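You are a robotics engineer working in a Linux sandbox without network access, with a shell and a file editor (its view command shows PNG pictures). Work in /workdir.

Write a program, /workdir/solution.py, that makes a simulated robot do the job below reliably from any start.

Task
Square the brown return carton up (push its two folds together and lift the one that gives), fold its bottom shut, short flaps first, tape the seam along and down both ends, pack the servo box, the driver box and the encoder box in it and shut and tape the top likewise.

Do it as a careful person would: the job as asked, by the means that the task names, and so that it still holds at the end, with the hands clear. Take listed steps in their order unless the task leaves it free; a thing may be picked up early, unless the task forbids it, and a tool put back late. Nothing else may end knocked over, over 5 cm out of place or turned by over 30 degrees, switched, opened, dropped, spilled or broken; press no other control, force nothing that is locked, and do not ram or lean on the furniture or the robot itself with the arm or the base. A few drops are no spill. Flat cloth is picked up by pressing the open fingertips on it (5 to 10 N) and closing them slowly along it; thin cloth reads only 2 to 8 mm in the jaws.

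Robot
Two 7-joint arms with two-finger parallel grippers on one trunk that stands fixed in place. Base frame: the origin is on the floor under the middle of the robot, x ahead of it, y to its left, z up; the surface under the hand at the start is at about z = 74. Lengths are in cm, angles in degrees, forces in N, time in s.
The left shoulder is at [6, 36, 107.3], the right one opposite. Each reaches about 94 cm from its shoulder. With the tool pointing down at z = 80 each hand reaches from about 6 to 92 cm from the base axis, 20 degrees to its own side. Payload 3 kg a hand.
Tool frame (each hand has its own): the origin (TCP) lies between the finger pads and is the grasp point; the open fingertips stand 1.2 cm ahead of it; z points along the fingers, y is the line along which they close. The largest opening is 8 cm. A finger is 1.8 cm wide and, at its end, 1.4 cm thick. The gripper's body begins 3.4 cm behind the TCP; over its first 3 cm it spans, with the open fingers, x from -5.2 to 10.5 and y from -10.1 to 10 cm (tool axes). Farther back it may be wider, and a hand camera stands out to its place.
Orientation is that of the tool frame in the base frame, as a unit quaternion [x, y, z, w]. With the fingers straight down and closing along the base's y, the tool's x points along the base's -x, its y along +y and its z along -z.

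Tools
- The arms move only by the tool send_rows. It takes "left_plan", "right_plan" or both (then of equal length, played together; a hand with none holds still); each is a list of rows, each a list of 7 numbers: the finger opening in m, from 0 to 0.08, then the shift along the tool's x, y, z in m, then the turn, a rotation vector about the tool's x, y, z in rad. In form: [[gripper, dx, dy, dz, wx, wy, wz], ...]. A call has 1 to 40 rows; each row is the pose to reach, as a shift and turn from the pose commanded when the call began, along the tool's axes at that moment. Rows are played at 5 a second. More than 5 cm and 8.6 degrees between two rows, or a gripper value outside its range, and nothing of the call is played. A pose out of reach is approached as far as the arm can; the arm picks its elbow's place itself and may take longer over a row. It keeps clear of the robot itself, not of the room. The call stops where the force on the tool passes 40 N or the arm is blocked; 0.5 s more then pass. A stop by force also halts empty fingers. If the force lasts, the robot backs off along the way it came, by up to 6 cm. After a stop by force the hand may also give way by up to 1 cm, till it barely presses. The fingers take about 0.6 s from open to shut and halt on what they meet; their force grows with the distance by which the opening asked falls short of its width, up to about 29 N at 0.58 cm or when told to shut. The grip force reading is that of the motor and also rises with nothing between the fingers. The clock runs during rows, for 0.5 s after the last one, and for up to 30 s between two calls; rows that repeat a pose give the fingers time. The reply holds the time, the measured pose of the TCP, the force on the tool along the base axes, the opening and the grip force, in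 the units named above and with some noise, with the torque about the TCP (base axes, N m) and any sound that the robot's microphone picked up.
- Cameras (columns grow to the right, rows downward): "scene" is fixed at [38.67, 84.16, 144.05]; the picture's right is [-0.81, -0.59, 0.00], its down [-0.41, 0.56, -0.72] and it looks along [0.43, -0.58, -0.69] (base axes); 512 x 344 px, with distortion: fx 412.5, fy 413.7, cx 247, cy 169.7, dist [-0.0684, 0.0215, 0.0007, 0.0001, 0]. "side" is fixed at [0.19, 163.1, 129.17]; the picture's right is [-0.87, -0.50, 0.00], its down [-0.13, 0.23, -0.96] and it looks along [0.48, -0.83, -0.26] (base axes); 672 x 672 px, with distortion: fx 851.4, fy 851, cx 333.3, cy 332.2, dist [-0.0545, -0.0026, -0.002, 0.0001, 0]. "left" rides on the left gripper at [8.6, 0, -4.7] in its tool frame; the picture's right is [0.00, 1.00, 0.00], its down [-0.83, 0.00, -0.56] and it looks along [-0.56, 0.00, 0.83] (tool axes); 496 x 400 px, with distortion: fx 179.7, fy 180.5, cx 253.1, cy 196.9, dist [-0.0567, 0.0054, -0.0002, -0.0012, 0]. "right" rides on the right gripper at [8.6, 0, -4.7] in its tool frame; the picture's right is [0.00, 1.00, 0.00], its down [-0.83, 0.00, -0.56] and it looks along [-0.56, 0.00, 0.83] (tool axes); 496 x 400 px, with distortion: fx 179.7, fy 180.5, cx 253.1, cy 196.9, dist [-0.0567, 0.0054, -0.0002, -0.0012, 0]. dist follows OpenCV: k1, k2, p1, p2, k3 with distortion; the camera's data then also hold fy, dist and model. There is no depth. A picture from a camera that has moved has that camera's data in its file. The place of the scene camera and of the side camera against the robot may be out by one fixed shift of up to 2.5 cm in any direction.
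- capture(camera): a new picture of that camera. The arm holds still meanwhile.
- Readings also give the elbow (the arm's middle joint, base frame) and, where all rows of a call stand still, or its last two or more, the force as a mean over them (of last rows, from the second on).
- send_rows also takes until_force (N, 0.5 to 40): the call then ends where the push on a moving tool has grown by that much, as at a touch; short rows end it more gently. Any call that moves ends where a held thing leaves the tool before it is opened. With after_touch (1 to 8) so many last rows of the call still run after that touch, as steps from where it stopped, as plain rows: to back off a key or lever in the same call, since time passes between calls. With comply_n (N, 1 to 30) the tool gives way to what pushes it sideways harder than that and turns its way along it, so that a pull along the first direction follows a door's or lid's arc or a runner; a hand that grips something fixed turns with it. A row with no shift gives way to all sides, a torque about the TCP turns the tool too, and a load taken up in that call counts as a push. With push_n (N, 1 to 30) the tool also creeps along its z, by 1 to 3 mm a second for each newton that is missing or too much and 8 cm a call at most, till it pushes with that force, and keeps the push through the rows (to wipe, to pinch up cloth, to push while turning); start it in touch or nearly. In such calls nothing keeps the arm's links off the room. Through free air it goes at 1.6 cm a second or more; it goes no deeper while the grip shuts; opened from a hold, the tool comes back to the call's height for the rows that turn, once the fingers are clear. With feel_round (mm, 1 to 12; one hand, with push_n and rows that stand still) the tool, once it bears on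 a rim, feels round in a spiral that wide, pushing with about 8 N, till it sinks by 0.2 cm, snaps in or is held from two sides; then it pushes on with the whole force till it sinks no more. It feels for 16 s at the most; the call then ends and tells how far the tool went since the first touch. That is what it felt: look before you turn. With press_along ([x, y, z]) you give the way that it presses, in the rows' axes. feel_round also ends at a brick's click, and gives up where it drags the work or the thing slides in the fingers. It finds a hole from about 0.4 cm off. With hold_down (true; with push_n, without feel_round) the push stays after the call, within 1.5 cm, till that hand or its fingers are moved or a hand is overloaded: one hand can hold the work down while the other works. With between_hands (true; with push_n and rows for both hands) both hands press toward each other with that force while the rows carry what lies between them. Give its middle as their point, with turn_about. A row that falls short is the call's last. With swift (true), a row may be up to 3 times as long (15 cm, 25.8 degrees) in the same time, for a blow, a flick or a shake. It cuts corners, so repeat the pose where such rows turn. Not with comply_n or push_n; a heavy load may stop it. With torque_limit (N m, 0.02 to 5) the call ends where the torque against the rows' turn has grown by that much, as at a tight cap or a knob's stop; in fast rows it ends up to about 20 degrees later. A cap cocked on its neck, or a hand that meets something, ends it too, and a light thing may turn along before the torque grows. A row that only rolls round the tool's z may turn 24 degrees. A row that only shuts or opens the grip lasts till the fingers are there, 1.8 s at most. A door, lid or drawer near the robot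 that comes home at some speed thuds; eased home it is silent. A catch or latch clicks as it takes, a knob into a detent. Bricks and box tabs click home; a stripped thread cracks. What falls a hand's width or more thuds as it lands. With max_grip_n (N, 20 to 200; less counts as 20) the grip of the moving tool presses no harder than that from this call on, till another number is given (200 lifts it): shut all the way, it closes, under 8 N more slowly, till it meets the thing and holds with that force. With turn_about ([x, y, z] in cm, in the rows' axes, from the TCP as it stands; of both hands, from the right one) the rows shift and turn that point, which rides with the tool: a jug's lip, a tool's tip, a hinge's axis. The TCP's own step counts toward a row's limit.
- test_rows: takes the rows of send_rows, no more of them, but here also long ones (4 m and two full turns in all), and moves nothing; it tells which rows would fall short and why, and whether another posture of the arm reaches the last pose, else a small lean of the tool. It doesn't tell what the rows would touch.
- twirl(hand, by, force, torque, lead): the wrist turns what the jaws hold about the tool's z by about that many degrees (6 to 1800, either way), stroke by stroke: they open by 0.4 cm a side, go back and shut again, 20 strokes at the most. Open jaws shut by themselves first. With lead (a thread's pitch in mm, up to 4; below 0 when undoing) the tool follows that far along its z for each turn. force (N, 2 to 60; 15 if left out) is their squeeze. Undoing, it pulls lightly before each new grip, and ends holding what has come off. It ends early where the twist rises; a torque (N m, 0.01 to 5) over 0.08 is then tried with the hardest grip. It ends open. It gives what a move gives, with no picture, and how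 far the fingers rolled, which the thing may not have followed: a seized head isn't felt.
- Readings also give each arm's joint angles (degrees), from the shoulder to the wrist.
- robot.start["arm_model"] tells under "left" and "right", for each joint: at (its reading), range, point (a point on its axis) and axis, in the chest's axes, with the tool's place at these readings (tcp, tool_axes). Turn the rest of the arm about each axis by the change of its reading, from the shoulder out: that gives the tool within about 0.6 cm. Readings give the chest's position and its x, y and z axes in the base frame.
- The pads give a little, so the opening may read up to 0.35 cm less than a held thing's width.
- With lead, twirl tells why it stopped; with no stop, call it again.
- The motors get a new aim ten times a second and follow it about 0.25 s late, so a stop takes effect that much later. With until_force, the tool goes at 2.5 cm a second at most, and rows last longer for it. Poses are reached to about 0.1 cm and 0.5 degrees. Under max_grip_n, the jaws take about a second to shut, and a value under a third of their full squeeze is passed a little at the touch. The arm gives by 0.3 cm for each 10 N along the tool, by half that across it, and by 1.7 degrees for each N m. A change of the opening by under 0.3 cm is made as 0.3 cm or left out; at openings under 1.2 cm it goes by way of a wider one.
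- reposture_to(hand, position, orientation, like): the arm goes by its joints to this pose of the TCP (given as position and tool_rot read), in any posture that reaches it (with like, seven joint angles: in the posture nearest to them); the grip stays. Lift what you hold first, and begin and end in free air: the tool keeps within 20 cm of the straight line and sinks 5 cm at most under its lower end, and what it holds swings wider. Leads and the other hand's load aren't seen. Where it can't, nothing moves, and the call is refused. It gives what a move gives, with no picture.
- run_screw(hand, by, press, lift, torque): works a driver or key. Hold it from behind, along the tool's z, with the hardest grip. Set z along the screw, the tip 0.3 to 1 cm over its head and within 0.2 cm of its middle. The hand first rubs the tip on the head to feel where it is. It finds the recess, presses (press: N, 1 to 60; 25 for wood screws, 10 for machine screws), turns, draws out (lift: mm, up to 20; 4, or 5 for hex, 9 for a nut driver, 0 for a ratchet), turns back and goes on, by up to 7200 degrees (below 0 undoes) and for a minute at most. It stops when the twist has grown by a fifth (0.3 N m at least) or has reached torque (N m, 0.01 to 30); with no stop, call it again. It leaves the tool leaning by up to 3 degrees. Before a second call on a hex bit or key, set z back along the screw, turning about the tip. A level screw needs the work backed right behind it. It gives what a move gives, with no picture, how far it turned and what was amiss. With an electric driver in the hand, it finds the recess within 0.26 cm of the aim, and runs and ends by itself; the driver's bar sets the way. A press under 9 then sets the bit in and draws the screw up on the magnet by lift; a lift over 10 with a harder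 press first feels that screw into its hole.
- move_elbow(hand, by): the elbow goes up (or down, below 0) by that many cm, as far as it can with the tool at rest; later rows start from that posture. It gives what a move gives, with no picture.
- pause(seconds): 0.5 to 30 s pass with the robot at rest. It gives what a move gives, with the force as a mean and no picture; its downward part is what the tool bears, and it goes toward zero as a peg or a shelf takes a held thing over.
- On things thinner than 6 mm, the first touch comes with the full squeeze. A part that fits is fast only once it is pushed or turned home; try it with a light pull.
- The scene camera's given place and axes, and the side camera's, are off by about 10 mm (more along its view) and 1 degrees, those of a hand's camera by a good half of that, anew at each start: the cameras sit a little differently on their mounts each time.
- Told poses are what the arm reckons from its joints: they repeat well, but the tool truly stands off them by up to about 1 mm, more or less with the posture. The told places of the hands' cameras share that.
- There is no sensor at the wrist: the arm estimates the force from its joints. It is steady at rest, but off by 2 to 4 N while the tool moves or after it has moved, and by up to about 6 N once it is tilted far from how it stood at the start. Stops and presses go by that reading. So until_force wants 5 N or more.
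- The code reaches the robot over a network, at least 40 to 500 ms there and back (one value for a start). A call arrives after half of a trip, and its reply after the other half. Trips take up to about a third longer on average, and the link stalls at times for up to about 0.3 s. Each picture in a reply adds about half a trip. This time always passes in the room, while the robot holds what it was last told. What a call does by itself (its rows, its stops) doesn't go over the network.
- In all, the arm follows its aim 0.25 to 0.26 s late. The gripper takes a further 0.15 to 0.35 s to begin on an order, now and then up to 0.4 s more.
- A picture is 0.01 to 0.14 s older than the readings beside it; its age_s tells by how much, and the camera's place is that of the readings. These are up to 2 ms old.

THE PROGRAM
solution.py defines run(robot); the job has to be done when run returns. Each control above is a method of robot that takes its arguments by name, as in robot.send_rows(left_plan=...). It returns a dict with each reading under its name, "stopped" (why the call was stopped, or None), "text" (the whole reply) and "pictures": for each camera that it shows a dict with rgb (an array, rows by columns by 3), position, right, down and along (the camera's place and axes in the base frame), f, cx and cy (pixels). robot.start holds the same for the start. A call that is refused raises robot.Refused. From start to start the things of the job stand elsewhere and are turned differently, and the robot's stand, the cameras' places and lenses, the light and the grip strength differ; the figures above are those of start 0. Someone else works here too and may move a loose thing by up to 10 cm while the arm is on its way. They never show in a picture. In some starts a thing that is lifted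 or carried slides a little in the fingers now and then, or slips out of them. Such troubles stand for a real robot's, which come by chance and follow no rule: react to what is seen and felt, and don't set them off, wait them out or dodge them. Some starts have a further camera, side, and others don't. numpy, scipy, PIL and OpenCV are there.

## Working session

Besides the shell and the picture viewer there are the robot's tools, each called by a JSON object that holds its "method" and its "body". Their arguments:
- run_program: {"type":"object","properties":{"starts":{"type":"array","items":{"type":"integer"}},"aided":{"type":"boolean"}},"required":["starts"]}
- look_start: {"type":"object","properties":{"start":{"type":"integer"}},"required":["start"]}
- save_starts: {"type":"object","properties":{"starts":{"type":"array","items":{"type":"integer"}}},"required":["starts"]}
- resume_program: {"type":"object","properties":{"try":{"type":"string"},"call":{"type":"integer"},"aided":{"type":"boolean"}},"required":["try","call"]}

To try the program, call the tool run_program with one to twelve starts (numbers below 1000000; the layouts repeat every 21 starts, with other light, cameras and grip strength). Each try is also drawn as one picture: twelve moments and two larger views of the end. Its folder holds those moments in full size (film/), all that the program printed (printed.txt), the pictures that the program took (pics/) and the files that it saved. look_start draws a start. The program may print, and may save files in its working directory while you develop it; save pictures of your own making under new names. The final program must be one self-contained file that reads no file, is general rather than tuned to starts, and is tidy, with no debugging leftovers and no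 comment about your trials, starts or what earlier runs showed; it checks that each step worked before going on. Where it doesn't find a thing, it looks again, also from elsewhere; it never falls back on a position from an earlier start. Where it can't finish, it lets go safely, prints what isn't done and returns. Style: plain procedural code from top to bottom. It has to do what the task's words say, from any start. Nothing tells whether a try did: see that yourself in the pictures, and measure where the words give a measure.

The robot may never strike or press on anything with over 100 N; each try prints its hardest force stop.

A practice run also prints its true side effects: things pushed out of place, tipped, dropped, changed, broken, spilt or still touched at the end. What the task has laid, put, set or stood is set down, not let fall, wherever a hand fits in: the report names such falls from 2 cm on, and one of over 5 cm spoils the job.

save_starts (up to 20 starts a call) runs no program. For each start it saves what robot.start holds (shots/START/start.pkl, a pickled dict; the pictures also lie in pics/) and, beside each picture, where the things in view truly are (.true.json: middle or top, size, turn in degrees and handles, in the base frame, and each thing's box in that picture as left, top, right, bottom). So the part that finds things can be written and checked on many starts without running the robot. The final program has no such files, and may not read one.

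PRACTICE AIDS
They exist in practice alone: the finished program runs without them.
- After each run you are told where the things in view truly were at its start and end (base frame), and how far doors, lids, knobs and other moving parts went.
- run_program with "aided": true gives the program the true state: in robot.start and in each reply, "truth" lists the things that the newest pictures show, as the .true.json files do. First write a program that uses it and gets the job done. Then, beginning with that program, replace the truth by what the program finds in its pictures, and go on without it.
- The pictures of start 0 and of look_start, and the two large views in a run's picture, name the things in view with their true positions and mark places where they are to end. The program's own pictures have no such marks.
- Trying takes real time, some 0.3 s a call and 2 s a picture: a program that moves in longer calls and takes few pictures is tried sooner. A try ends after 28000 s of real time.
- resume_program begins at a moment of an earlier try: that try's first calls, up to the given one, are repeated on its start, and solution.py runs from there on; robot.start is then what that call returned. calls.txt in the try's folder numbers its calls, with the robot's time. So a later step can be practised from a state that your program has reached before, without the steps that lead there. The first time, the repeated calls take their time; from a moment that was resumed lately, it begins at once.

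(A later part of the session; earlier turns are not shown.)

```bash
cd /workdir && sed -n 100,200p runs/101_start227/log.txt | cut -c1-260; cat dev/go; ls dev
```

```text
   carton bottom [64.2 18.9] 91 sh0 s0.54 [105  97  44  31] err [0.12 0.41] 0.1 true [96, 94, 41, 42]
#### 8 folding its bottom shut t=297
115 look_down:673 R79.6,-11.4,96.7 F1,-1,-1 |   
117 look_down:673 R78.0,-8.5,96.1 F-0,1,-1 | bt=2  
   found tape gun [81.27 -7.32] -0 s0.79 err [-0.13  0.18] -0.1
119 pick_up:842 R77.0,-9.1,82.0 F-0,-0,1 o4.99 |   
121 pick_up:845 R77.0,-9.1,76.9 F0,2,-1 o4.99 |   
122 shut_jaws:836 R77.0,-9.1,76.9 F1,1,-0 o2.21 | sw16.6,0.1  
   grip right 45.3
123 take_gun:1070 R76.9,-9.1,79.4 F0,2,-4 o2.21 | sw16.7,0.1  
124 wait_with_gun:1463 L52.4,31.6,110.4 F0,0,0 q-14,-22,14 R77.0,-9.1,83.6 F-1,-2,-7 o2.18 q25,48,-4 | sw28.7,0.2  
125 place_elbow:237 L52.4,31.6,110.4 F0,0,-0 q-14,-22,14 R76.9,-9.1,83.5 F-0,0,-4 o2.14 q5,50,20 | sw28.6,0.2  
126 wait_with_gun:1465 L52.3,31.6,110.4 F0,0,-0 q-14,-22,14 R83.0,-22.4,83.5 F-2,0,-3 o2.14 q-13,56,29 | sw29.9,0.3  
127 press_flaps:1494 L64.0,26.9,97.1 F-2,2,0 | sw29.6,0.3  
128 press_on:1483 L64.2,27.0,92.5 F0,2,16 | C56.7,18.7,85.6_y-89_t90 bb=76 fb=82 ft=3 sw29.6,0.2  
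129 slide_carton:1525 L58.0,-0.6,92.1 F-2,4,12 q93,36,-55 | C64.9,-10.0,85.5_y-12_t90 bb=83 bt=-4 fb=85 ft=11 lw=93  
130 lift_off:1499 L57.9,-0.7,97.6 F-1,-0,1 q101,32,-64 | C65.2,-9.1,85.6_y-7_t90 bb=46 fb=49 lw=89 sw29.5,0.3  
131 carton_views:764 L73.3,10.9,109.8 F-1,1,-0 q35,38,-30 | sw29.6,0.3  
133 carton_views:764 L53.7,7.2,110.1 F0,1,2 q68,-9,-36 |   
   carton bottom [66.19 -1.99] 172 sh-1 s0.68 [92 89 44 49] err [ 0.05 -0.01] -0.6 true [96, 94, 46, 49]
135 press_flaps:1494 L58.7,-1.0,97.0 F-0,1,1 q74,19,-39 | sw29.6,0.2  
136 press_on:1483 L58.6,-1.2,92.3 F-1,-0,15 q71,25,-36 | C65.2,-9.0,85.6_y-7_t90 bb=83 fb=80 sw29.7,0.2  
137 run_tape:1578 R77.4,-3.1,114.0 F-5,-1,-5 o2.14 q-32,49,72 | bb=85 fb=82 sw31.7,0.3  
138 roll:1552 R79.5,-3.9,102.8 F-3,0,-3 o2.14 q-28,60,66 | sw30.3,0.3  
139 roll:1552 R77.8,-3.6,102.9 F-1,-0,-2 o2.14 q-30,59,68 | sw30.5,0.4  
140 roll:1552 R76.7,-3.5,106.4 F0,0,-5 o2.14 q-32,55,70 | sw30.2,0.3  
141 roll:1552 R77.5,-3.6,102.8 F-2,0,-2 o2.14 q-30,59,68 | bb=84 sw27.1,0.2  
142 roll:1552 R76.4,-3.5,106.4 F1,-2,-4 o2.18 q-32,55,70 | bb=85 sw27.6,0.3  
143 roll:1552 R77.7,-2.4,102.8 F-2,-0,-3 o2.14 q-28,60,68 | C65.2,-8.9,85.6_y-7_t90 sw23.5,0.3  
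144 roll:1552 R76.6,-2.3,106.5 F0,-0,-4 o2.18 q-30,55,70 | sw25.1,0.3  
145 roll:1552 R77.3,-4.8,102.8 F0,-0,-4 o2.14 q-32,59,68 | sw22.2,0.3  
146 roll:1552 R76.2,-4.8,106.4 F-0,-1,-4 o2.18 q-34,54,71 | sw23.3,0.3  
147 roll:1552 R78.6,-4.9,106.4 F-4,-0,-2 o2.14 q-31,55,67 | sw22.5,0.4  
TROUBLE 8 147 the tape did not unroll
148 shut_jaws:836 | sw22.5,0.3  
   grip right 45.1
149 rest:249 L58.1,46.0,105.7 F-3,-1,2 q59,-6,-69 | bb=50 fb=49 sw22.4,0.4  
150 place_elbow:237 L58.0,46.0,106.0 F-1,-0,1 R78.6,-5.0,106.4 F-3,-1,-4 o2.14 q-31,55,66 |   
151 wait_with_gun:1463 L58.0,46.0,106.0 F-1,-0,-0 q-8,-2,-3 R82.6,-21.2,104.8 F-2,1,-3 o2.14 q-21,42,43 | sw35.6,0.6  
152 wait_with_gun:1463 L58.0,46.0,106.0 F-1,0,-0 q-8,-2,-3 R83.0,-22.6,103.6 F-1,1,-5 o2.14 q-19,43,41 | sw35.1,0.6  
153 wait_with_gun:1465 L58.0,46.0,106.0 F-1,-0,-1 q-8,-2,-3 R83.1,-22.7,83.7 F0,0,-2 o2.18 q-15,58,32 | sw31.4,0.5  
154 wait_with_gun:1463 L58.0,46.0,106.0 F-1,-1,-1 q-8,-2,-3 R83.1,-22.7,83.7 F0,0,-2 o2.14 q-15,58,32 |   
155 wait_with_gun:1465 L58.0,46.0,106.0 F-1,-1,-1 q-8,-2,-3 R83.1,-22.7,83.7 F0,0,-3 o2.14 q-15,58,32 |   
156 carton_views:764 L73.4,10.8,109.8 F-1,0,-1 q2,37,22 | sw31.2,0.5  
158 carton_views:764 L53.9,7.3,110.1 F-0,-1,1 q9,-7,21 | sw30.7,0.5  
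   carton bottom [66.19 -1.63] 173 sh0 s0.69 [92 88 48 49] err [-0.02  0.16] 0.4 true [96, 94, 50, 49]
160 press_flaps:1494 L58.6,-0.8,97.1 F0,-0,0 | sw31.2,0.5  
161 press_on:1483 L58.6,-0.8,92.3 F2,-1,16 | C65.2,-8.8,85.6_y-7_t90 bb=83 fb=82 sw31.1,0.5  
162 run_tape:1578 R77.5,-2.6,113.8 F-4,0,-2 o2.14 q-32,53,74 | bb=84 fb=83 sw35.1,0.6  
163 roll:1552 R79.5,-3.4,102.8 F-4,0,-2 o2.14 q-29,63,68 | sw35.3,0.6  
164 roll:1552 R78.0,-3.2,102.9 F-4,-1,-4 o2.14 q-31,62,70 | sw31.2,0.5  
165 roll:1552 L58.6,-0.9,92.2 F-3,-1,16 R76.8,-3.1,106.4 F-2,-2,-4 o2.14 q-33,58,72 | sw30.9,0.6  
166 roll:1552 R77.5,-3.1,102.8 F-4,-1,-2 o2.14 q-31,62,71 | sw27.6,0.5  
167 roll:1552 R76.5,-3.1,106.5 F1,-1,-4 o2.14 q-34,58,73 | sw28.0,0.6  
168 roll:1552 R77.7,-1.9,102.8 F-2,0,-2 o2.14 q-29,62,70 | sw24.5,0.5  
169 roll:1552 R76.6,-1.9,106.4 F2,-0,-4 o2.18 q-32,59,72 | C65.2,-8.8,85.6_y-6_t90 lw=88 sw25.0,0.5  
170 roll:1552 R77.4,-4.3,102.9 F-2,-1,-1 o2.14 q-33,62,71 | C65.2,-8.7,85.6_y-6_t90 sw22.6,0.5  
171 roll:1552 R76.3,-4.3,106.4 F2,-3,-3 o2.18 q-35,58,73 | sw22.9,0.5  
172 roll:1552 R78.7,-4.5,106.4 F-3,-2,-2 o2.14 q-32,58,70 | sw20.9,0.5  
TROUBLE 8 172 the tape did not unroll
173 shut_jaws:836 |   
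   grip right 45.6
174 rest:249 L58.1,46.0,105.6 F1,-0,1 | bb=50 fb=49 sw20.7,0.5  
175 wait_with_gun:1463 L58.1,46.0,105.6 F0,-2,2 q-9,-2,-2 R82.7,-21.5,104.3 F-0,2,-4 o2.14 q-24,45,48 | sw38.6,0.9  
176 wait_with_gun:1463 L58.1,46.1,105.6 F0,-1,1 q-9,-2,-2 R82.9,-22.4,103.5 F-1,1,-3 o2.14 q-23,46,47 | sw38.5,0.8  
177 place_elbow:237 L58.1,46.0,105.6 F1,0,1 q-9,-2,-2 R83.0,-22.4,103.5 F-1,0,-5 o2.14 q-2,37,16 | sw38.9,0.9  
178 wait_with_gun:1465 L58.1,46.0,105.6 F1,-0,1 q-9,-2,-2 R82.9,-22.5,83.4 F-1,-0,-3 o2.18 q-0,52,12 | sw30.4,0.6  
179 wait_with_gun:1463 L58.1,46.0,105.6 F1,-0,1 q-9,-2,-2 R83.0,-22.5,83.4 F-0,-0,-3 o2.18 q-0,52,12 | sw30.3,0.7  
180 wait_with_gun:1465 L58.1,46.0,105.6 F1,-0,1 q-9,-2,-2 R83.0,-22.5,83.4 F0,-0,-3 o2.18 q-0,52,12 | sw30.2,0.7  
181 carton_views:764 L73.4,11.1,109.8 F-0,2,1 | sw30.1,0.7  
183 carton_views:764 L53.9,7.6,110.0 F0,-0,0 | sw30.2,0.7  
   carton bottom [66.15 -1.51] 174 sh1 s0.70 [91 89 46 49] err [-0.01  0.07] -0.4 true [96, 94, 50, 49]
185 press_flaps:1494 L58.5,-0.7,97.1 F1,-1,2 |   
186 press_on:1483 L58.5,-0.8,92.3 F2,-1,14 | C65.2,-8.6,85.6_y-6_t90 bb=82 fb=81 sw30.1,0.7  
187 press_on:1487 L58.5,-0.8,92.2 F2,-2,15 | bb=85 fb=84 sw30.8,0.6  
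188 run_tape:1578 R77.5,-2.3,113.8 F-3,1,-3 o2.14 q-15,34,46 | bb=86 fb=85 sw36.5,0.9  
189 roll:1552 L58.5,-0.8,92.5 F0,-2,6 R77.8,-2.4,113.5 F-4,-0,2 o0.00 q-15,35,45 | C65.0,-8.6,85.6_y-6_t90 bb=80 fb=77 sw-82.5,-21.7 thud stopped in row 1 (right hand): the held thing left the tool; the commanded pose is now the measured one
TROUBLE 8 189 stopped in row 1 (right hand): the held thing left the tool; the commanded pose is now the measured one
190 shut_jaws:836 | sw-82.5,-21.8  
   grip right 34.1
191 rest:249 L58.0,46.0,105.7 F-1,-1,1 | bb=50 fb=50 sw-82.5,-21.7  
192 rest:249 R58.0,-25.0,105.9 F-2,2,-0 q-19,-2,30 |   
193 place_elbow:237 L58.0,46.0,105.7 F-0,0,1 R58.0,-25.0,106.0 F-2,1,-0 |   
194 rest:249 |   
195 carton_views:764 L73.3,11.2,109.8 F-0,-0,1 | [red t_81.6,6.4,78.6_y-82_t90]  
197 carton_views:764 L53.9,7.8,110.0 F0,-1,0 |   
   carton bottom [66.05 -1.48] 173 sh1 s0.69 [88 89 47 50] err [0.03 0.01] -0.8 true [96, 94, 50, 50]
199 press_flaps:1494 L62.9,-1.2,97.2 F0,0,1 |   
200 press_on:1483 L62.9,-1.2,92.4 F1,-1,14 | bb=81 fb=80  
201 press_on:1487 L63.0,-1.2,92.2 F1,-1,14 | bb=84 fb=83  
202 slide_carton:1525 L63.7,21.0,92.0 F4,-2,11 q-59,59,75 | C56.5,18.6,85.5_y-90_t90 bb=85 fb=86 ft=11 [red t_81.7,6.4,78.6_y-82_t90]  
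203 lift_off:1499 L63.5,21.1,97.5 F1,-0,0 q-62,56,80 | C56.2,18.8,85.6_y-92_t90 bb=50 fb=50  
204 carton_views:758 L52.9,31.9,110.4 F1,-0,0 q-112,42,121 R51.8,4.8,110.4 F-1,-0,-0 |   
   carton bottom [63.17 18.73] 89 sh1 s0.57 [107  86  50  48] err [-0.19  0.41] 1.1 true [96, 94, 50, 50]
207 rest:249 L58.0,46.0,106.0 F-0,-0,1 q-109,14,102 |   
208 place_elbow:237 L58.0,46.0,106.0 F0,-1,1 R51.8,4.8,110.4 F-2,-0,-1 |   
209 look_down:673 R76.6,-5.6,96.2 F-2,0,-0 |   
211 look_down:673 R74.7,-3.8,96.2 F-2,1,0 |   
213 rest_both:255 R58.0,-25.0,106.0 F0,1,-1 |   
214 survey:640 L58.9,46.0,107.0 F-0,-1,-0 R58.9,-12.4,107.1 F1,-0,-0 |   
217 survey:640 L62.4,62.9,105.8 F-0,0,2 R63.1,1.7,105.3 F-1,0,1 |   
#!/usr/bin/env python3
"""go FROM TO [run] [tries]: builds the stage driver; with a run, its state before step FROM"""
import sys, glob, base64, pickle, ast
a = sys.argv[1:]; st = ''
if len(a) > 2 and a[2] != '-':
    raw = open(glob.glob('/workdir/runs/%s*/state_%02d.pkl' % (a[2], int(a[0])))[0], 'rb').read(); st = base64.b64encode(raw).decode(); print('resume at call', pickle.loads(raw)[0])
s = ''.join(open(f).read() for f in sorted(glob.glob('/workdir/src/*.py')) + ['/workdir/dev/aid.py', '/workdir/dev/drv.py'])
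s += 'FROM, TO, TRIES, STATE = %s, %s, %s, %r\n' % (a[0], a[1], a[3] if len(a) > 3 else 1, st)
ast.parse(s); open('/workdir/solution.py', 'w').write(s)
aid.py
best_ctx8a.py
c_job_v1.txt
cam.py
drv.py
e1.py
e10.py
e11.py
e12.py
e13.py
e14.py
e15.py
e16.py
e17.py
e18.py
e19.py
e2.py
e20.py
e21.py
e22.py
e23.py
e3.py
e4.py
e5.py
e6.py
e7.py
e8.py
e9.py
ed.py
fv.py
go
gx
kin.py
layouts.pkl
lg
lib0.py
lk.py
mk
mounts.pkl
off.py
pairs0.pkl
pairs1.pkl
plotlay.py
r1.py
r2.py
r3.py
raw.py
s1.py
sm
solution_v1.py
src_ctx10a
src_ctx11a
src_ctx12a
src_ctx12b
src_ctx13a
src_ctx13b
src_ctx7
src_ctx9a
t.py
t1.py
t10.py
t11.py
t12.py
t13.py
t14.py
t2.py
t3.py
t4.py
t5.py
t6.py
t7.py
t8.py
t9.py
tv.py
v.py
vis.py
x1.py
x2.py
x3.py
```

```bash
cd /workdir && cat src/b_look.py src/b_model.py
```

```text
# ------------------------------------------------------------------ pictures

CAMERA = np.array([8.6, 0.0, -4.7])    # in the tool's frame
CAMERA_SLANT = 34.2
# Eye and target of the left and of the right camera. The views differ in heading and slant.
SURVEY = [
    (((50, 46, 111), (72, 46, 74)), ((50, -14, 111), (72, -10, 74))),
    (((56, 70, 108), (76, 48, 74)), ((56, 8, 108), (76, -10, 74))),
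    (((74, 72, 106), (76, 48, 74)), ((59, -14, 109), (65, -12, 74))),
    (((66, 38, 112), (72, 35, 74)), ((70, -26, 105), (75, 0, 74))),
    (((54, 24, 108), (74, 48, 74)), ((56, -30, 106), (76, -4, 74))),
    (((50, 38, 102), (88, 30, 78)), ((50, -6, 102), (88, 12, 78))),
]


def looking(eye, target):
    """The pose in which a hand's camera at eye shows the target a little above the picture's middle."""
    sight = np.subtract(target, eye, dtype=float)
    back = -unit(at_height(sight, 0.0))
    axes = leaning(back, math.degrees(math.acos(-unit(sight)[2])) + 8 - CAMERA_SLANT, back)
    return eye - axes @ CAMERA, axes


def picture(hand, shot):
    """A hand camera's picture without distortion, with its colours and edges worked out."""
    lens = np.array([[shot['f'], 0, shot['cx']], [0, shot['fy'], shot['cy']], [0, 0, 1]])
    rows, columns = shot['rgb'].shape[:2]
    maps = cv2.initUndistortRectifyMap(lens, np.array(shot['dist'], float), None, lens, (columns, rows), cv2.CV_32F)
    rgb = cv2.remap(np.asarray(shot['rgb'], np.float32), *maps, cv2.INTER_CUBIC, borderMode=cv2.BORDER_REPLICATE)
    y, x = np.mgrid[:rows, :columns]
    x, y = abs(x - shot['cx']) / shot['f'], (y - shot['cy']) / shot['fy']
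    clear = (y < np.where(x < 0.25, 0.62, 0.22)).astype(np.float32)    # the fingers and the hand hide the rest
    clear[[0, -1]] = clear[:, [0, -1]] = 0
    light = cv2.GaussianBlur(np.maximum(rgb, 0), (0, 0), 0.7) + 10
    channels = np.float32([[1 / 3, 1, 0], [1 / 3, -1, 1], [1 / 3, 0, -1]])    # grey, red - green, green - blue
    slope = (cv2.Sobel(light, -1, 1, 0) + 1j * cv2.Sobel(light, -1, 0, 1)) / (8 * cv2.GaussianBlur(light, (0, 0), 3))
    slope = slope @ (channels * np.float32([1, 2.5, 2.5]))
    view = SimpleNamespace(hand=hand, lens=lens, rgb=rgb, clear=clear, colour=np.log(light) @ channels,
                           told_eye=np.array(shot['position'], float),
                           told_axes=np.column_stack([shot['right'], shot['down'], shot['along']]))
    # Edges as complex numbers of twice their normal's angle: their strength, and that levelled off at 1.
    view.edges = (slope ** 2).sum(axis=2) * clear
    view.lines = view.edges / ((abs(slope) ** 2).sum(axis=2) + 0.025 ** 2)
    mount_camera(view, now.mount[hand])
    return view


def mount_camera(view, mount):
    """Corrects the camera's told place by a shift and a turn, both in its own axes."""
    view.eye = view.told_eye + view.told_axes @ mount[:3]
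    view.axes = view.told_axes @ Rotation.from_rotvec(np.radians(mount[3:])).as_matrix()


def photo(hand):
    return picture(hand, take(now.robot.capture(camera=hand))['pictures'][hand])


def pixels(view, points):
    """Where points show in a picture, as complex numbers: column and row."""
    seen = (points - view.eye) @ (view.lens @ view.axes.T).T
    return (seen[..., 0] + 1j * seen[..., 1]) / np.maximum(seen[..., 2], 1.0)


def values_at(image, spots):
    rows, columns = image.shape[:2]
    return image[np.clip(spots.imag + 0.5, 0, rows - 1).astype(int),
                 np.clip(spots.real + 0.5, 0, columns - 1).astype(int)]


def calibrate(views):
    """Finds how one camera truly sits on its hand, from marks that pairs of its views share."""
    sift = cv2.SIFT_create(nfeatures=1500, contrastThreshold=0.012, enable_precise_upscale=True)
    marks = []
    for view in views:
        grey = cv2.normalize(np.sqrt(np.maximum(view.rgb.mean(axis=2), 0)), None, 0, 255, cv2.NORM_MINMAX, cv2.CV_8U)
        spots, looks = sift.detectAndCompute(grey, view.clear.astype(np.uint8))
        rays = np.array([(*spot.pt, 1.0) for spot in spots]) @ np.linalg.inv(view.lens).T
        marks.append((rays / np.linalg.norm(rays, axis=1)[:, None], looks))
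    pairs = []
    for i, j in itertools.combinations(range(len(views)), 2):
        nearest = cv2.BFMatcher().knnMatch(marks[i][1], marks[j][1], 2)
        matches = [(best.queryIdx, best.trainIdx) for best, other in nearest if best.distance < 0.8 * other.distance]
        first, second = np.array(matches, int).reshape(-1, 2).T
        pairs.append((views[i], marks[i][0][first], views[j], marks[j][0][second]))

    def misses(mount):
        """How far the two rays to each mark pass each other, in pixels."""
        for view in views:
            mount_camera(view, mount)
        errors = []
        for one, rays, other, other_rays in pairs:
            base, a, b = unit(other.eye - one.eye), rays @ one.axes.T, other_rays @ other.axes.T
            errors.append(np.cross(a, b) @ base * one.lens[0, 0] / np.sqrt(2.0001 - (a @ base) ** 2 - (b @ base) ** 2))
        return np.concatenate(errors)

    mount = np.zeros(6)
    for scale in (4.0, 3.0, 2.0, 1.3, 0.8, 0.5, 0.3):
        likely = abs(misses(mount)) < 3 * scale    # most of the matches may be false
        mount = least_squares(lambda mount: np.r_[misses(mount)[likely], 0.3 * mount], mount,
                              loss='cauchy', f_scale=scale).x
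    if np.sum(abs(misses(mount)) < 0.6) < 60 or abs(mount).max() > 3.5:
        raise Trouble('the camera on the %s hand could not be calibrated' % views[0].hand)
    now.mount[views[0].hand] = mount


# ------------------------------------------------------------------ fitting shapes to pictures
# A shape is a function that gives blocks in a thing's own frame, each a corner and three edges.
# A fit is a vector: x, y and yaw of that frame, then the arguments of the shape.

def block(x, y, z):
    """An upright block between those pairs of limits."""
    return np.vstack([[x[0], y[0], z[0]], np.diag([x[1] - x[0], y[1] - y[0], z[1] - z[0]])])


def placed(shape, fit):
    """The shape's blocks in the base frame."""
    blocks = np.array(shape(*fit[3:]), float) @ turned(Z, fit[2]).T
    blocks[:, 0, :2] += fit[:2]
    return blocks


def outline(view, blocks, spacing):
    """Marks along the edges that the view shows: their blocks, their places in them and their edges' axes."""
    inverse = np.linalg.inv(blocks[:, 1:])
    eyes = np.einsum('bi,bij->bj', view.eye - blocks[:, 0], inverse)
    sizes = np.linalg.norm(blocks[:, 1:], axis=2)
    marks = []
    for number, axis, first, second in itertools.product(range(len(blocks)), range(3), (0, 1), (0, 1)):
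        others = [(axis + 1) % 3, (axis + 2) % 3]
        facing = sum((eyes[number, other] - side) * (side - 0.5) > 0 for other, side in zip(others, (first, second)))
        if sizes[number, axis] > 0.8 and (facing == 1 or facing == 2 and sizes[number].min() > 1):
            count = math.ceil(sizes[number, axis] / spacing)
            marks += [(number, axis, *np.roll([(k + 0.5) / count, first, second], axis)) for k in range(count)]
    marks = np.array(marks)
    points = on_blocks(blocks, marks)[0]
    starts = np.einsum('mbi,bij->mbj', points[:, None] - blocks[:, 0], inverse)
    inset = np.minimum(0.05 / sizes, 0.49)
    crossings = (np.array([inset, 1 - inset])[:, None] - starts) / (eyes - starts + 1e-9)
    hidden = np.maximum(crossings.min(axis=0).max(axis=2), 0) < np.minimum(crossings.max(axis=0).min(axis=2), 1)
    return marks[~hidden.any(axis=1) & (values_at(view.clear, pixels(view, points)) > 0)]


def on_blocks(blocks, marks):
    """The places of the marks and the directions of their edges."""
    numbers, axes = marks[:, :2].astype(int).T
    edges = blocks[numbers, 1 + axes]
    return (blocks[numbers, 0] + np.einsum('mi,mij->mj', marks[:, 2:], blocks[numbers, 1:]),
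            edges / np.linalg.norm(edges, axis=1)[:, None])


def normals_at(view, points, directions):
    """The normals of edges in the picture, and the pixels to a cm along them."""
    ahead = (pixels(view, points + 0.1 * directions) - pixels(view, points)) * 10
    return 1j * ahead / (abs(ahead) + 1e-9), abs(ahead)


def support(views, shape, fit, split=0):
    """How well the pictures' edges agree with the shape's, from about 0 for chance to 1.

    With split, the blocks before that number and the others are judged apart, and the worse part counts.
    """
    blocks, agreement, length = placed(shape, fit), np.zeros(2), np.zeros(2)
    for view in views:
        marks = outline(view, blocks, 0.7)
        points, directions = on_blocks(blocks, marks)
        normals, scale = normals_at(view, points, directions)
        parts = np.array([marks[:, 0] >= split, marks[:, 0] < split]) * scale
        agreement += parts @ (values_at(view.lines, pixels(view, points)) / normals ** 2).real
        length += parts.sum(axis=1)
    return min((agreement / np.maximum(length, 150))[:2 if split else 1])


def settle(views, shape, fit, spread):
    """Pulls a fit onto the nearest edges in the pictures; spread tells how far each of its numbers may stray."""
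    start = fit = np.array(fit, float)
    for reach in (5.0, 3.5, 2.5, 2.0):
        blocks, aims = placed(shape, fit), []
        offsets = np.arange(-reach, reach + 0.1, 0.5)
        for view in views:
            marks = outline(view, blocks, 0.6)
            points, directions = on_blocks(blocks, marks)
            normals, scale = normals_at(view, points, directions)
            across = pixels(view, points)[:, None] + normals[:, None] * offsets
            edges = map_coordinates(view.edges, [across.imag, across.real], order=1)
            profile = np.sqrt(np.maximum((edges / normals[:, None] ** 2).real, 0))
            before, peak, after = profile[:, :-2], profile[:, 1:-1], profile[:, 2:]
            merit = (peak > before) * (peak >= after) * peak / (peak + 0.05) * np.exp(-(offsets[1:-1] / reach) ** 2)
            best = np.arange(len(marks)), merit.argmax(axis=1)
            nudge = 0.25 * (after - before)[best] / np.maximum((2 * peak - before - after)[best], 1e-9)
            aims.append((view, marks, across[:, 1:-1][best] + np.clip(nudge, -0.3, 0.3) * normals, normals,
                         merit[best] ** 2 * scale / 5))

        def errors(fit):
            blocks = placed(shape, fit)
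            misses = [((pixels(view, on_blocks(blocks, marks)[0]) - spots) / normals).real / (0.25 * reach)
                      for view, marks, spots, normals, _ in aims]
            return np.concatenate([np.sqrt(aim[4] * np.log1p(miss ** 2)) * np.sign(miss)
                                   for aim, miss in zip(aims, misses)] + [(fit - start) / spread])

        fit = least_squares(errors, fit, x_scale=spread, max_nfev=12).x
    return fit


def search(views, shape, guess, reach, turns, keep=4):
    """The likeliest fits within reach of the guess in x and y, turned by one of those angles from it."""
    xs, ys = (np.arange(-extent, extent + 0.1, 0.6) for extent in np.broadcast_to(reach, 2))
    shifts = np.stack(np.meshgrid(xs, ys, [0.0], indexing='ij'), axis=-1).astype(np.float32)
    scores = np.zeros((len(turns), len(xs), len(ys)))
    for view in views:
        lines = cv2.GaussianBlur(view.lines.real, (0, 0), 1.5) + 1j * cv2.GaussianBlur(view.lines.imag, (0, 0), 1.5)
        for score, turn in zip(scores, turns):
            blocks = placed(shape, np.r_[guess[:2], guess[2] + turn, guess[3:]])
            points, directions = on_blocks(blocks, outline(view, blocks, 2.0))
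            normals, scale = normals_at(view, points, directions)
            score += (values_at(lines, pixels(view, shifts + points)) @ (scale / normals ** 2)).real
    peaks = np.argwhere(scores == maximum_filter(scores, 5))
    peaks = peaks[np.argsort(-scores[tuple(peaks.T)])[:keep]]
    return [np.r_[guess[0] + xs[i], guess[1] + ys[j], guess[2] + turns[k], guess[3:]] for k, i, j in peaks]


def best_fit(views, shape, guesses, spread, split=0):
    """The support and the fit of that guess which settles best."""
    fits = [settle(views, shape, guess, spread) for guess in guesses]
    return max(((support(views, shape, fit, split), fit) for fit in fits), key=lambda pair: pair[0])
```

```bash
cd /workdir && cat src/b_things.py
```

```text
# ------------------------------------------------------------------ finding the things

GUN, FLAT = 'tape gun', 'flat carton'
# How far the left, right, far and near flap are folded in.
UNFOLDED, FOLDED, SHUT, SPREAD = (0, 0, 0, 0), (88, 88, 38, 38), (90, 90, 90, 90), (-65, -65, -52, -52)
GUN_PLATE = [(8.0, 4.1), (-4.0, 3.7), (-4.0, -2.1), (6.7, -2.2), (14.6, 4.3)]    # on top when the gun is toppled
DEPTH = WALL / 2 + FLAP    # from the middle of the walls to the tips of unfolded flaps
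TOPS = {**{name: size[2] for name, size in BOXES.items()}, GUN: 5.35, FLAT: 0.9}


def strokes(points, height):
    """Thin blocks that stand for an edge through those points."""
    points = [at_height(point, height) for point in points]
    return [np.array([a, b - a, 0.02 * unit(np.cross(b - a, Z)), 0.02 * Z]) for a, b in zip(points, points[1:])]


def ring(x, y, radius, angles):
    """An arc on the upper face of the gun's roll."""
    return strokes([[x, y, 0] + radius * heading(angle) for angle in angles], TABLE + TOPS[GUN])


def size_of(name, toppled):
    length, width, height = BOXES[name]
    return (length, height, width) if toppled else (length, width, height)


def shape_of(name, toppled=False, ground=TABLE):
    """A thing as it lies at the start, or toppled: the gun on its other side, a box on a long side."""
    if name == GUN and toppled:
        blocks = [block((-15.25, -4.0), (0.78, 2.82), (TABLE + 0.9, TABLE + 3.2))]
        blocks += strokes(GUN_PLATE, TABLE + 5.5) + ring(3.7, -0.92, 5.35, range(195, 346, 25))
    elif name == GUN:
        blocks = [block((-15.25, -2.5), (-2.82, -0.78), (TABLE + 1.75, TABLE + 4.05))]
        blocks += ring(3.7, 0.92, 3.62, np.linspace(0, 360, 17)) + ring(3.7, 0.92, 5.35, np.linspace(0, 360, 17))
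    elif name == FLAT:
        blocks = [block(np.array([-0.5, 0.5]) * (LENGTH + WIDTH), (-DEPTH, DEPTH), (TABLE, TABLE + TOPS[name]))]
    else:
        length, width, height = size_of(name, toppled)
        ends, top = (-length / 2, length / 2), ground + height
        bottom = ground if ground == TABLE else top - 0.02    # inside the carton only its lid shows
        stripe = block(ends, (-0.43 * width, -0.335 * width), (top, top + 0.02))
        blocks = [block(ends, (-width / 2, width / 2), (bottom, top))] + ([] if toppled else [stripe])
    return lambda: blocks


def ways_to_lie(name):
    """Whether a thing may be toppled: only if it has slipped out of the fingers."""
    return (False, True) if name in now.fallen else (False,)


def thing_at(centre, yaw, toppled=False, **more):
    """Where a thing lies: along is the way of its yaw, and across points to the right of that."""
    along = heading(yaw)
    return SimpleNamespace(centre=at_height(centre, 0.0), yaw=yaw, along=along, across=np.cross(along, Z),
                           toppled=toppled, **more)


def colours_at(view, points):
    """The colours of those points, and NaN where the view does not show them."""
    spots = pixels(view, points)
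    shown = (values_at(view.clear, spots) > 0) & ((points - view.eye) @ view.axes[:, 2] > 1.5)
    return np.where(shown[..., None], values_at(view.colour, spots), np.nan)


def from_above(views, height):
    """A grid over the table at that height, and its colours against the table's own."""
    xs, ys = np.arange(now.edge, now.edge + 46, 0.5), np.arange(-42, 86, 0.5)
    grid = np.stack(np.meshgrid(xs, ys, [TABLE + height], indexing='ij'), axis=-1)[:, :, 0]
    total, count = np.zeros(grid.shape), np.full(grid.shape[:2], 0.05)
    for view in views:
        colours = colours_at(view, grid)
        shown = np.isfinite(colours[..., 0])
        table = colours[shown & (abs(grid[..., 0] - now.edge - 16) < 13) & (abs(grid[..., 1] - 30) < 52)]
        if len(table) > 100:
            palest = table[np.argsort(table[:, 1] + table[:, 2])[len(table) // 20:len(table) // 3]]
            weight = shown * (30 / np.linalg.norm(grid - view.eye, axis=2)) ** 3
            total += weight[..., None] * np.nan_to_num(colours - np.median(palest, axis=0))
            count += weight
    return grid, total / count[..., None]


def likeness(views, name):
    """A grid over the table, and how much that thing's colours show round each of its places, 1 being plenty."""
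    def blurred(image, radius):
        return cv2.GaussianBlur(image, (0, 0), 2 * radius, borderType=cv2.BORDER_CONSTANT)

    grid, colours = from_above(views, TOPS[name])
    red, yellow = colours[..., 1], colours[..., 2]
    if name == 'servo box':
        score = blurred(np.clip(-2 * np.maximum(red, yellow), 0, 0.5), 2)
    elif name == 'driver box':
        score = blurred(np.clip(2 * np.minimum(-red, yellow + 0.05), 0, 0.5), 2)
    elif name == 'encoder box':    # white, with a red stripe
        ground = cv2.morphologyEx(colours[..., 1:], cv2.MORPH_OPEN, np.ones((5, 5)))
        white = maximum_filter(np.linalg.norm(ground, axis=2), 5) < 0.22
        score = 20 * blurred(np.clip(red - ground[..., 0] - 0.04, 0, 0.2) * white, 1.5)
    elif name == GUN:
        score = blurred(np.clip(red - yellow, 0, 0.6), 3)
    else:
        score = blurred(np.exp(-((red - 0.17) ** 2 + (yellow - 0.22) ** 2) / 0.12 ** 2), 7)
    return grid, score


def slit_darkness(views, flat):
    """How dark the slits between the flaps are where they should lie."""
    ends = np.r_[np.arange(5.5, 11, 0.5), -np.arange(5.5, 11, 0.5)]
    points = (at_height(flat.centre, TABLE + 1.3) + ends[:, None, None] * flat.across
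              + ((WIDTH - LENGTH) / 2 + np.arange(-1.2, 1.3, 0.1))[:, None] * flat.along)
    greys = np.concatenate([colours_at(view, points)[..., 0] for view in views])
    greys = greys[np.isfinite(greys).all(axis=1)]
    return np.sum(np.median(greys, axis=1) - greys.min(axis=1))


def spot(views, name, *places):
    """Where the views show that thing lying on the table, at one of those places or elsewhere, or None."""
    def fitted(toppled):
        shape = shape_of(name, toppled)
        turns = np.arange(0, 180 if name == FLAT else 360, 10 if name in BOXES else 5)
        guesses = search(near, shape, np.r_[place[:2], 0.0], 3.0 if name in BOXES else 6.0, turns)
        return *best_fit(near, shape, guesses, [2, 2, 10], split=name == GUN), toppled

    grid, colour = likeness(views, name)
    peaks = (colour == maximum_filter(colour, 11)) & (colour > 0.04)
    for place in [*places, *grid[peaks][np.argsort(-colour[peaks])[:4]]]:
        place = at_height(place, TABLE + TOPS[name])
        near = [view for view in views if np.isfinite(colours_at(view, place)[0])]
        near = sorted(near, key=lambda view: np.linalg.norm(view.eye - place))[:4]
        if not near:
            continue
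        score, fit, toppled = max(map(fitted, ways_to_lie(name)), key=lambda found: found[0])
        hue = colour[np.linalg.norm(grid[..., :2] - fit[:2], axis=2) < 2].max(initial=0)
        if score > 0.55 and hue > 0.04:
            both_ways = [thing_at(fit, wrapped(fit[2] + turn), toppled, score=score) for turn in (0, 180)]
            now.seen[name] = max(both_ways, key=partial(slit_darkness, near)) if name == FLAT else both_ways[0]
            return now.seen[name]
    return None


def still_there(view, name):
    """Whether a picture from just over the grip shows the thing where it was seen."""
    thing, shape = now.seen[name], shape_of(name)
    if name == GUN:    # its handle is red up to the roll
        colours = colours_at(view, at_height(thing.centre + 1.8 * thing.across, TABLE + 4)
                             + np.outer([-10, -7, -4.5, 0.5], thing.along))
        return list(colours[:, 1] - colours[:, 2] > 0.45) == [True, True, True, False]
    guesses = search([view], shape, np.r_[thing.centre[:2], thing.yaw], 0.6, (-4, -2, 0, 2, 4))
    return best_fit([view], shape, guesses, [0.3, 0.3, 2])[0] > 0.35


def survey(shift=0.0):
    """Pictures of the whole table from both hands."""
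    rest_both()
    views = []
    for pair in SURVEY:
        move_both([looking(np.add(eye, [0, shift, abs(shift)]), target) for eye, target in pair])
        views += [photo(hand) for hand in HANDS]
    rest_both()
    return views


def find_table():
    """Calibrates both cameras, finds the table's front edge and chooses the site of the work."""
    def edge():
        return [block((0, 0.02), (-35, 45), (TABLE - 0.02, TABLE))]

    views = survey()
    for hand in HANDS:
        calibrate([view for view in views if view.hand == hand])
    guesses = search(views, edge, np.array([55.0, SITE_Y, 0.0]), (11.4, 0), np.arange(-6, 7), keep=3)
    score, fit = best_fit(views, edge, guesses, [1, 0.01, 2])
    if score < 0.3:
        raise Trouble("the table's edge was not seen")
    now.edge, now.site = fit[0], np.array([fit[0] + 9.5, SITE_Y, 0.0])
    for name in TOPS:
        spot(views, name)


def hand_for(place):
    return 'left' if place[1] > SITE_Y else 'right'


def look_down(hand, place, back, up, bearing=0.0):
    """A picture of that place from so far back toward the shoulder, or round from there, and so far up."""
    target = at_height(place, TABLE + 2)
    away = heading(yaw_of(target - SHOULDER[hand]) + bearing)
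    poses = [looking(target - (back + more) * away + up * Z, target) for more in range(30)]
    now.opening[hand] = 8.0
    travel(hand, next((pose for pose in poses if within_reach(hand, pose)), poses[-1]))
    return photo(hand)


def find(name):
    """Looks closely at a thing where it was last seen, and over the whole table when it is not there."""
    back, up = (9, 18) if name in BOXES else (12, 25)
    for shift in (0, 0, 3, -3):
        if name in now.seen:
            expected = now.seen.pop(name).centre
            hand = {GUN: 'right', FLAT: 'left'}.get(name) or hand_for(expected)
            views = [look_down(hand, expected, back, up, bearing) for bearing in (-45 * SIDE[hand], 0)]
            thing = spot(views, name, expected)
            if thing and np.linalg.norm(thing.centre - expected) < 6:
                return thing
        if name not in now.seen:
            spot(survey(shift), name)
    raise Trouble('the %s was not found' % name)


def hinges(carton, end, short):
    """The hinge's middle and the outward direction of the left hand's flap and of the right hand's."""
    out, half = (carton.along, LENGTH / 2) if short else (carton.across, WIDTH / 2)
    middle = at_height(carton.centre, RIM[end] - BOARD * short)
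    return [(middle + half * out, out), (middle - half * out, -out)]


def carton_shape(state):
    """The carton lying on a long wall, open or with its far end shut, or standing with its bottom or top up."""
    half_x, half_y = LENGTH / 2 + BOARD, WIDTH / 2 + BOARD

    def lying(shear):
        far_end = DEPTH if state == 'open' else WALL / 2 + BOARD
        body = block((-half_x, half_x), (-far_end, DEPTH), (TABLE, TABLE + 2 * half_y))
        body[0, 0] -= WIDTH / 2 * sin(shear)
        body[3] = WIDTH * X * sin(shear) + (WIDTH * cos(shear) + 2 * BOARD) * Z
        return [body]

    def standing(shear, *folds):
        blocks = [block((-half_x, half_x), (-half_y, half_y), (TABLE, RIM[state]))]
        flaps = [flap for short in (True, False) for flap in hinges(thing_at(0 * X, 0), state, short)]
        for (hinge, out), fold, length in zip(flaps, folds, (WIDTH, WIDTH, LENGTH, LENGTH)):
            side = np.cross(Z, out) * (length - 0.5)
            blocks.append([hinge - side / 2, side, FLAP * (Z * cos(fold) - out * sin(fold)),
                           BOARD * (out * cos(fold) + Z * sin(fold))])
        return np.array(blocks) @ np.array([X, Y + X * sin(shear), Z])

    return standing if state in RIM else lying


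def fit_carton(views, expected, reach):
    """The carton in that state, within reach of where it is expected, with its shear and the folds of its flaps."""
    def refolded(fit):
        for i in range(4, len(fit)):
            options = [np.r_[fit[:i], fold, fit[i + 1:]] for fold in np.arange(-78, 105 if i < 6 else 60, 6)]
            fit = max(options, key=lambda fit: support(views, shape, fit) - 4e-4 * abs(fit[i] - folds[i - 4]))
        return fit

    state, shape, folds = expected.state, carton_shape(expected.state), expected.folds
    if state in now.taped:
        shape, folds = lambda shear: carton_shape(state)(shear, *SHUT), ()
    spread = [2, 2, 10, 2 if state in RIM else 8] + [15] * len(folds)
    fits = []
    for shear in range(-87, 15, 6) if state == 'open' else [0]:
        fits += search(views, shape, np.r_[expected.centre[:2], expected.yaw, shear, folds], reach,
                       np.arange(-reach, reach + 1) * 4, keep=3)
    fits = sorted(fits, key=lambda fit: -support(views, shape, fit))[:5]
    for _ in range(2):
        score, fit = best_fit(views, shape, map(refolded, fits), spread)
        fits = [fit]
    return thing_at(fit, fit[2], shear=fit[3], folds=fit[4:], score=score, views=views, state=state)


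def carton_views(carton, round_by):
    """Two pictures from opposite corners; the left hand takes both where the right cannot take one."""
    centre, yaw, top = carton.centre, carton.yaw, RIM.get(carton.state, TABLE + 11)
    target = at_height(centre, (TABLE + top) / 2 + 2)
    offsets = [(-17, 21), (-17, -21)] if yaw < 130 else [(-20, 15), (12, 21)]
    both_hands = yaw < 130 and 'right' not in now.held
    if both_hands:
        round_by += np.clip(yaw - 90, -20, 25)
    eyes = [at_height(centre, top + 22) + turned(Z, round_by) @ [*offset, 0] for offset in offsets]
    now.opening['left'] = 8.0
    if both_hands:
        now.opening['right'] = 8.0
        travel_both([looking(eye, target) for eye in eyes])
        return [photo(hand) for hand in HANDS]
    if 'right' not in now.held:
        rest('right')
    views = []
    for eye in eyes[::-1]:
        travel('left', looking(np.maximum(eye, -3.0), target))    # not too near the right arm
        views.append(photo('left'))
    return views


def expect(state, folds=(), centre=None, yaw=90.0):
    """Notes how the carton will be after the coming move: near that place, or else near the site."""
    before = now.carton if now.carton and now.carton.views else None
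    now.carton = thing_at(now.site if centre is None else centre, yaw, state=state, folds=folds, views=None,
                          before=before)


def expect_folds(folds):
    expect(now.carton.state, folds, now.carton.centre, now.carton.yaw)


def find_carton():
    """The carton as it was found last, or as it is found anew if something may have touched it since.

    After a move that was broken off it may as well be as it was before that move, or half way.
    """
    expected = now.carton
    if expected.views:
        return expected
    options = [expected]
    if now.broken_off and expected.before:
        before = expected.before
        options += [before, thing_at((before.centre + expected.centre) / 2, (before.yaw + expected.yaw) / 2,
                                     state=expected.state, folds=expected.folds)]
    fits = []
    for round_by, reach, least in ((0, 5, 0.45), (15, 12, 0.45), (-15, 12, 0.39)):
        views = None
        for option in options:
            if not views or np.linalg.norm(option.centre - expected.centre) > 6:
                views = carton_views(option, round_by)
            fits.append(fit_carton(views, option, reach))
            if fits[-1].score > 0.65:
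                break
        carton = max(fits, key=lambda fit: fit.score)
        if carton.score > least:
            now.carton, now.broken_off = carton, False
            return carton
    raise Trouble('the carton was not found')
```

```bash
cd /workdir && cat dev/aid.py | head -150; cat dev/drv.py
```

```text
# ================= dev harness =================
import sys, pickle, os
np.set_printoptions(precision=2, suppress=True, linewidth=170)
DEV = SimpleNamespace(n=0, truth={}, quiet=False, log=open('log.txt', 'w', buffering=1), k=0, seen={})
def log(*a): print(*a, file=DEV.log)
def T(name):
    return DEV.truth.get(name) or DEV.truth.get('brown return carton ' + name)
def cstate():
    out = []
    for t in now.readings.get('truth') or []:
        n = t['name']
        if n == 'brown return carton': out.insert(0, 'C%s_y%.0f_t%s' % (','.join('%.1f' % v for v in t['centre']), t['yaw'], t.get('tilt')))
        elif n.startswith('brown') and 'now' in t and abs(t['now']) > 1.5 and 'back wall' not in n and 'right wall' not in n:
            out.append('%s=%.0f' % (''.join(w[0] for w in n.split()[3:5]), t['now']))
    moved = []
    for t in now.readings.get('truth') or []:
        n = t['name']
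        if n == 'red tape gun' and now.readings['right_opening'] < 2.4 and t.get('handles'):
            p, R = measured('right'); c = R.T @ (np.array(t['centre']) - p); hd = R.T @ (np.array(t['handles'][0]) - p)
            u = unit(c - hd - [0, 1.8, 0]); moved.append('sw%.1f,%.1f' % (math.degrees(math.atan2(u[2], -u[0])), c @ u - 4.3))
        elif not n.startswith('brown'):
            v = (tuple(t['centre']), t['yaw'], t.get('tilt'))
            if DEV.seen.setdefault(n, v) != v: moved.append('[%s_%s_y%.0f_t%s]' % (n[:5], ','.join('%.1f' % x for x in v[0]), v[1], v[2])); DEV.seen[n] = v
    return ' '.join(out[:1] + sorted(out[1:]) + moved)
_take = take
def take(reply):
    h0 = len(now.heard); _take(reply); DEV.n += 1
    for t in reply.get('truth') or []: DEV.truth[t['name']] = t
    f = sys._getframe(1); names = []
    while f and f.f_code.co_name != 'run':
        if f.f_code.co_name not in ('follow', 'move', 'move_both', 'travel', 'travel_both', 'take', 'photo', '_photo', 'set_jaws'): names.append('%s:%d' % (f.f_code.co_name, f.f_lineno))
        f = f.f_back
    r = now.readings
    if 'left_position' in reply and not DEV.quiet:
        f1 = lambda v: ','.join('%.1f' % x for x in v)
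        fm = lambda v: ','.join('%.0f' % x for x in v)
        arms = ''
        for h in HANDS:
            v = np.r_[r[h + '_position'], np.array(r[h + '_force']) / 20, r[h + '_opening']]
            if np.abs(v - DEV.seen.get(h, 0)).max() > 0.15 or ''.join(names).startswith(('place_elbow', 'wait_with')): arms += '%s%s F%s%s ' % (h[0].upper(), f1(r[h + '_position']), fm(r[h + '_force']), (' o%.2f' % v[6] if v[6] < 7.8 else '') + (' q%s' % fm(r[h + '_joint angles'][:3]) if abs(r[h + '_joint angles'][2]) > 20 or 'wait_with' in ''.join(names) else '')); DEV.seen[h] = v
        cs = cstate().split(' '); new = [w for w in cs if w not in DEV.seen.get('cs', [])]; DEV.seen['cs'] = cs
        log('%d %s %s| %s %s %s' % (DEV.n, names[0] if names else '', arms, ' '.join(new), ' '.join(now.heard[h0:]), reply['stopped'] or ''))
        extra = [l for l in reply['text'].splitlines() if l.strip() and not l.startswith(('left_', 'right_', 'time', 'chest', 'heard', 'left joints', 'right joints', 'taken', 'stops so far')) and l != reply['stopped']]
        if extra and not reply['stopped']: log('   >>', ' / '.join(extra)[:260])
        for h in HANDS:
            q = r[h + '_joint angles']
            if abs(q[4]) > 160 or q[5] < -29 or q[6] > 115 or q[6] < -205 or q[3] < 32 or abs(q[1]) > 95 or abs(q[0]) > 160 or abs(q[2]) > 160: log('   limit?', h, q)
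    return reply
_photo, _find, _fit_carton = photo, find, fit_carton
def photo(hand):
    r = take(now.robot.capture(camera=hand)); pic = r['pictures'][hand]; f = sys._getframe(1); tag = 'x'
    while f:
        n = f.f_code.co_name
        if n == 'survey': tag = 'survey'; break
        if n == 'find' and 'name' in f.f_locals: tag = f.f_locals['name'].split()[0]; break
        if n == 'carton_views': tag = f.f_locals['carton'].state.split()[0]; break
        if n == 'pick_up': tag = 'pre'; break
        if n == 'bare_places': tag = 'seam'; break
        if n == 'look_inside': tag = 'inside'; break
        f = f.f_back
    DEV.k += 1
    pickle.dump(dict(pic=pic, tag=tag, cam=hand, truth=dict(DEV.truth), fresh=[t['name'] for t in r.get('truth') or []], pose={h: measured(h) for h in HANDS}, call=DEV.n, edge=now.edge, mount=dict(now.mount)), open('look_%03d_%s_%s.pkl' % (DEV.k, tag, hand), 'wb'))
    return picture(hand, pic)
def find(name):
    x = _find(name); t = T({GUN: 'red tape gun', FLAT: 'brown return carton'}.get(name, name)); err = ''
    if t: err = 'err %s %.1f' % ((x.centre - t['centre'] - 7 * (name == FLAT) * heading(t['yaw']))[:2], wrapped(x.yaw - t['yaw'], 180 if name in BOXES else 360))
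    log('   found', name, x.centre[:2], '%.0f s%.2f' % (x.yaw, x.score), err)
    return x
def true_carton(state):
    t = T('brown return carton'); yaw = 90 + wrapped(t['yaw'] - 90, 180)
    if yaw < 30: yaw += 180
    c = np.array(t['centre']); ac = np.cross(heading(yaw), Z)
    if state == 'bottom': c = c + 7.18 * ac
    if state == 'top': c = c - 7.18 * ac
    if T('left wall'): c = c - heading(t['yaw']) * 7 * sin(T('left wall')['now'] - 90)
    return thing_at(c, yaw)
_best_fit = best_fit
def best_fit(views, *a, **k):
    r = _best_fit(views, *a, **k); f = sys._getframe(1)
    if f.f_code.co_name == 'still_there': log('   pre', f.f_locals['name'], 's%.2f' % r[0])
    if f.f_code.co_name == 'look_inside':
        t = T(f.f_locals['other']); log('   found inside', f.f_locals['other'], r[1].round(1), 's%.2f' % r[0], t and 'err %s %.1f' % (r[1][:2] - t['centre'][:2], wrapped(r[1][2] - t['yaw'], 180)))
    return r
def fit_carton(views, expected, reach):
    state, folds = expected.state, expected.folds
    x = _fit_carton(views, expected, reach); err = ''
    pickle.dump(dict(state=state, expected=(expected.centre, expected.yaw), folds=folds, reach=reach, looks=(DEV.k - 1, DEV.k)), open('fit_%03d.pkl' % DEV.k, 'wb'))
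    if T('brown return carton'):
        t = true_carton(state); err = 'err %s %.1f' % ((x.centre - t.centre)[:2], x.yaw - t.yaw)
        if state in RIM: err += ' true %s' % [round((T('%s %s flap' % (n, state)) or {'now': 999})['now']) for n in ('left', 'right', *(('back', 'front') if state == 'bottom' else ('front', 'back')))]
    log('   carton', state, x.centre[:2], '%.0f sh%.0f s%.2f' % (x.yaw, x.shear, x.score), x.folds.round().astype(int), err)
    return x
_bare_places = bare_places
def bare_places(carton):
    global photo
    views, ph = {}, photo
    def keep(hand): views[hand] = ph(hand); return views[hand]
    photo = keep
    try: r = _bare_places(carton)
    finally: photo = ph
    top, wall = RIM[carton.state] + BOARD, LENGTH / 2 + BOARD
    def contrast(hand, place):
        point = at_height(carton.centre + np.clip(place, -wall, wall) * carton.along, top - max(abs(place) - wall, 0))
        on, beside = (colours_at(views[hand], point + np.outer(np.r_[o, -o], carton.across)).mean(axis=0) for o in (np.linspace(0.4, 1.4, 6), np.linspace(4.0, 5.5, 6)))
        return np.nan_to_num(abs(on - beside)[1:].sum())
    log('   tape', ' '.join('%.0f' % (100 * (max(contrast(h, p) for h in HANDS) if abs(p) < wall else contrast('left' if p > 0 else 'right', p))) for p in TAPE_PLACES))
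    return r
_begin = begin
def begin(robot):
    _begin(robot)
    for h in HANDS:
        o = robot.start[h + '_opening']; now.opening[h] = 8.0 if o > 7.8 else o
    for t in robot.start.get('truth') or []: DEV.truth[t['name']] = t
_set_jaws = set_jaws
def set_jaws(hand, opening, max_grip=200):
    r = _set_jaws(hand, opening, max_grip)
    if opening == 0: log('   grip', hand, now.readings[hand + '_grasp_force'])
    return r
def mark(i, s):
    log('####', i, s, 't=%.0f' % now.readings['time'])
    keep = {k: getattr(now, k) for k in ('held', 'mount', 'seen', 'edge', 'site', 'gun_home', 'taped', 'packed', 'bare', 'fallen')}
    keep['carton'] = now.carton and SimpleNamespace(**{**vars(now.carton), 'views': None, 'before': None})
    pickle.dump((DEV.n, keep), open('state_%02d.pkl' % i, 'wb'))
def tst(hand, *poses):
    place, axes = now.pose[hand]
    rows = [[0.08, *map(float, axes.T @ (p[0] - place) / 100), *map(float, Rotation.from_matrix(axes.T @ p[1]).as_rotvec())] for p in poses]
    return now.robot.test_rows(**{hand + '_plan': rows})['text'].replace('\n', ' / ')[:170]
def run(robot):
    begin(robot)
    if STATE:
        import base64; DEV.n, keep = pickle.loads(base64.b64decode(STATE)); vars(now).update(keep)
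    job = steps()
    def logged(i):
        def step():
            try: job[i][1]()
            except (Trouble, robot.Refused) as e:
                log('TROUBLE', i, DEV.n, e); DEV.tries = getattr(DEV, 'tries', 0) + 1
                if DEV.tries >= TRIES: raise RuntimeError(str(e))
                raise Trouble('%d %s' % (DEV.n, str(e)[:70]))
        return step
    try:
        for i in range(FROM, min(TO + 1, len(job))):
            DEV.tries = 0
            if not attempt(str(i), logged(i)): break
            mark(i + 1, job[i][0])
        else: print('DONE')
    except Exception as e:
        import traceback; log(traceback.format_exc()); print('END', i, repr(e)[:150])
```

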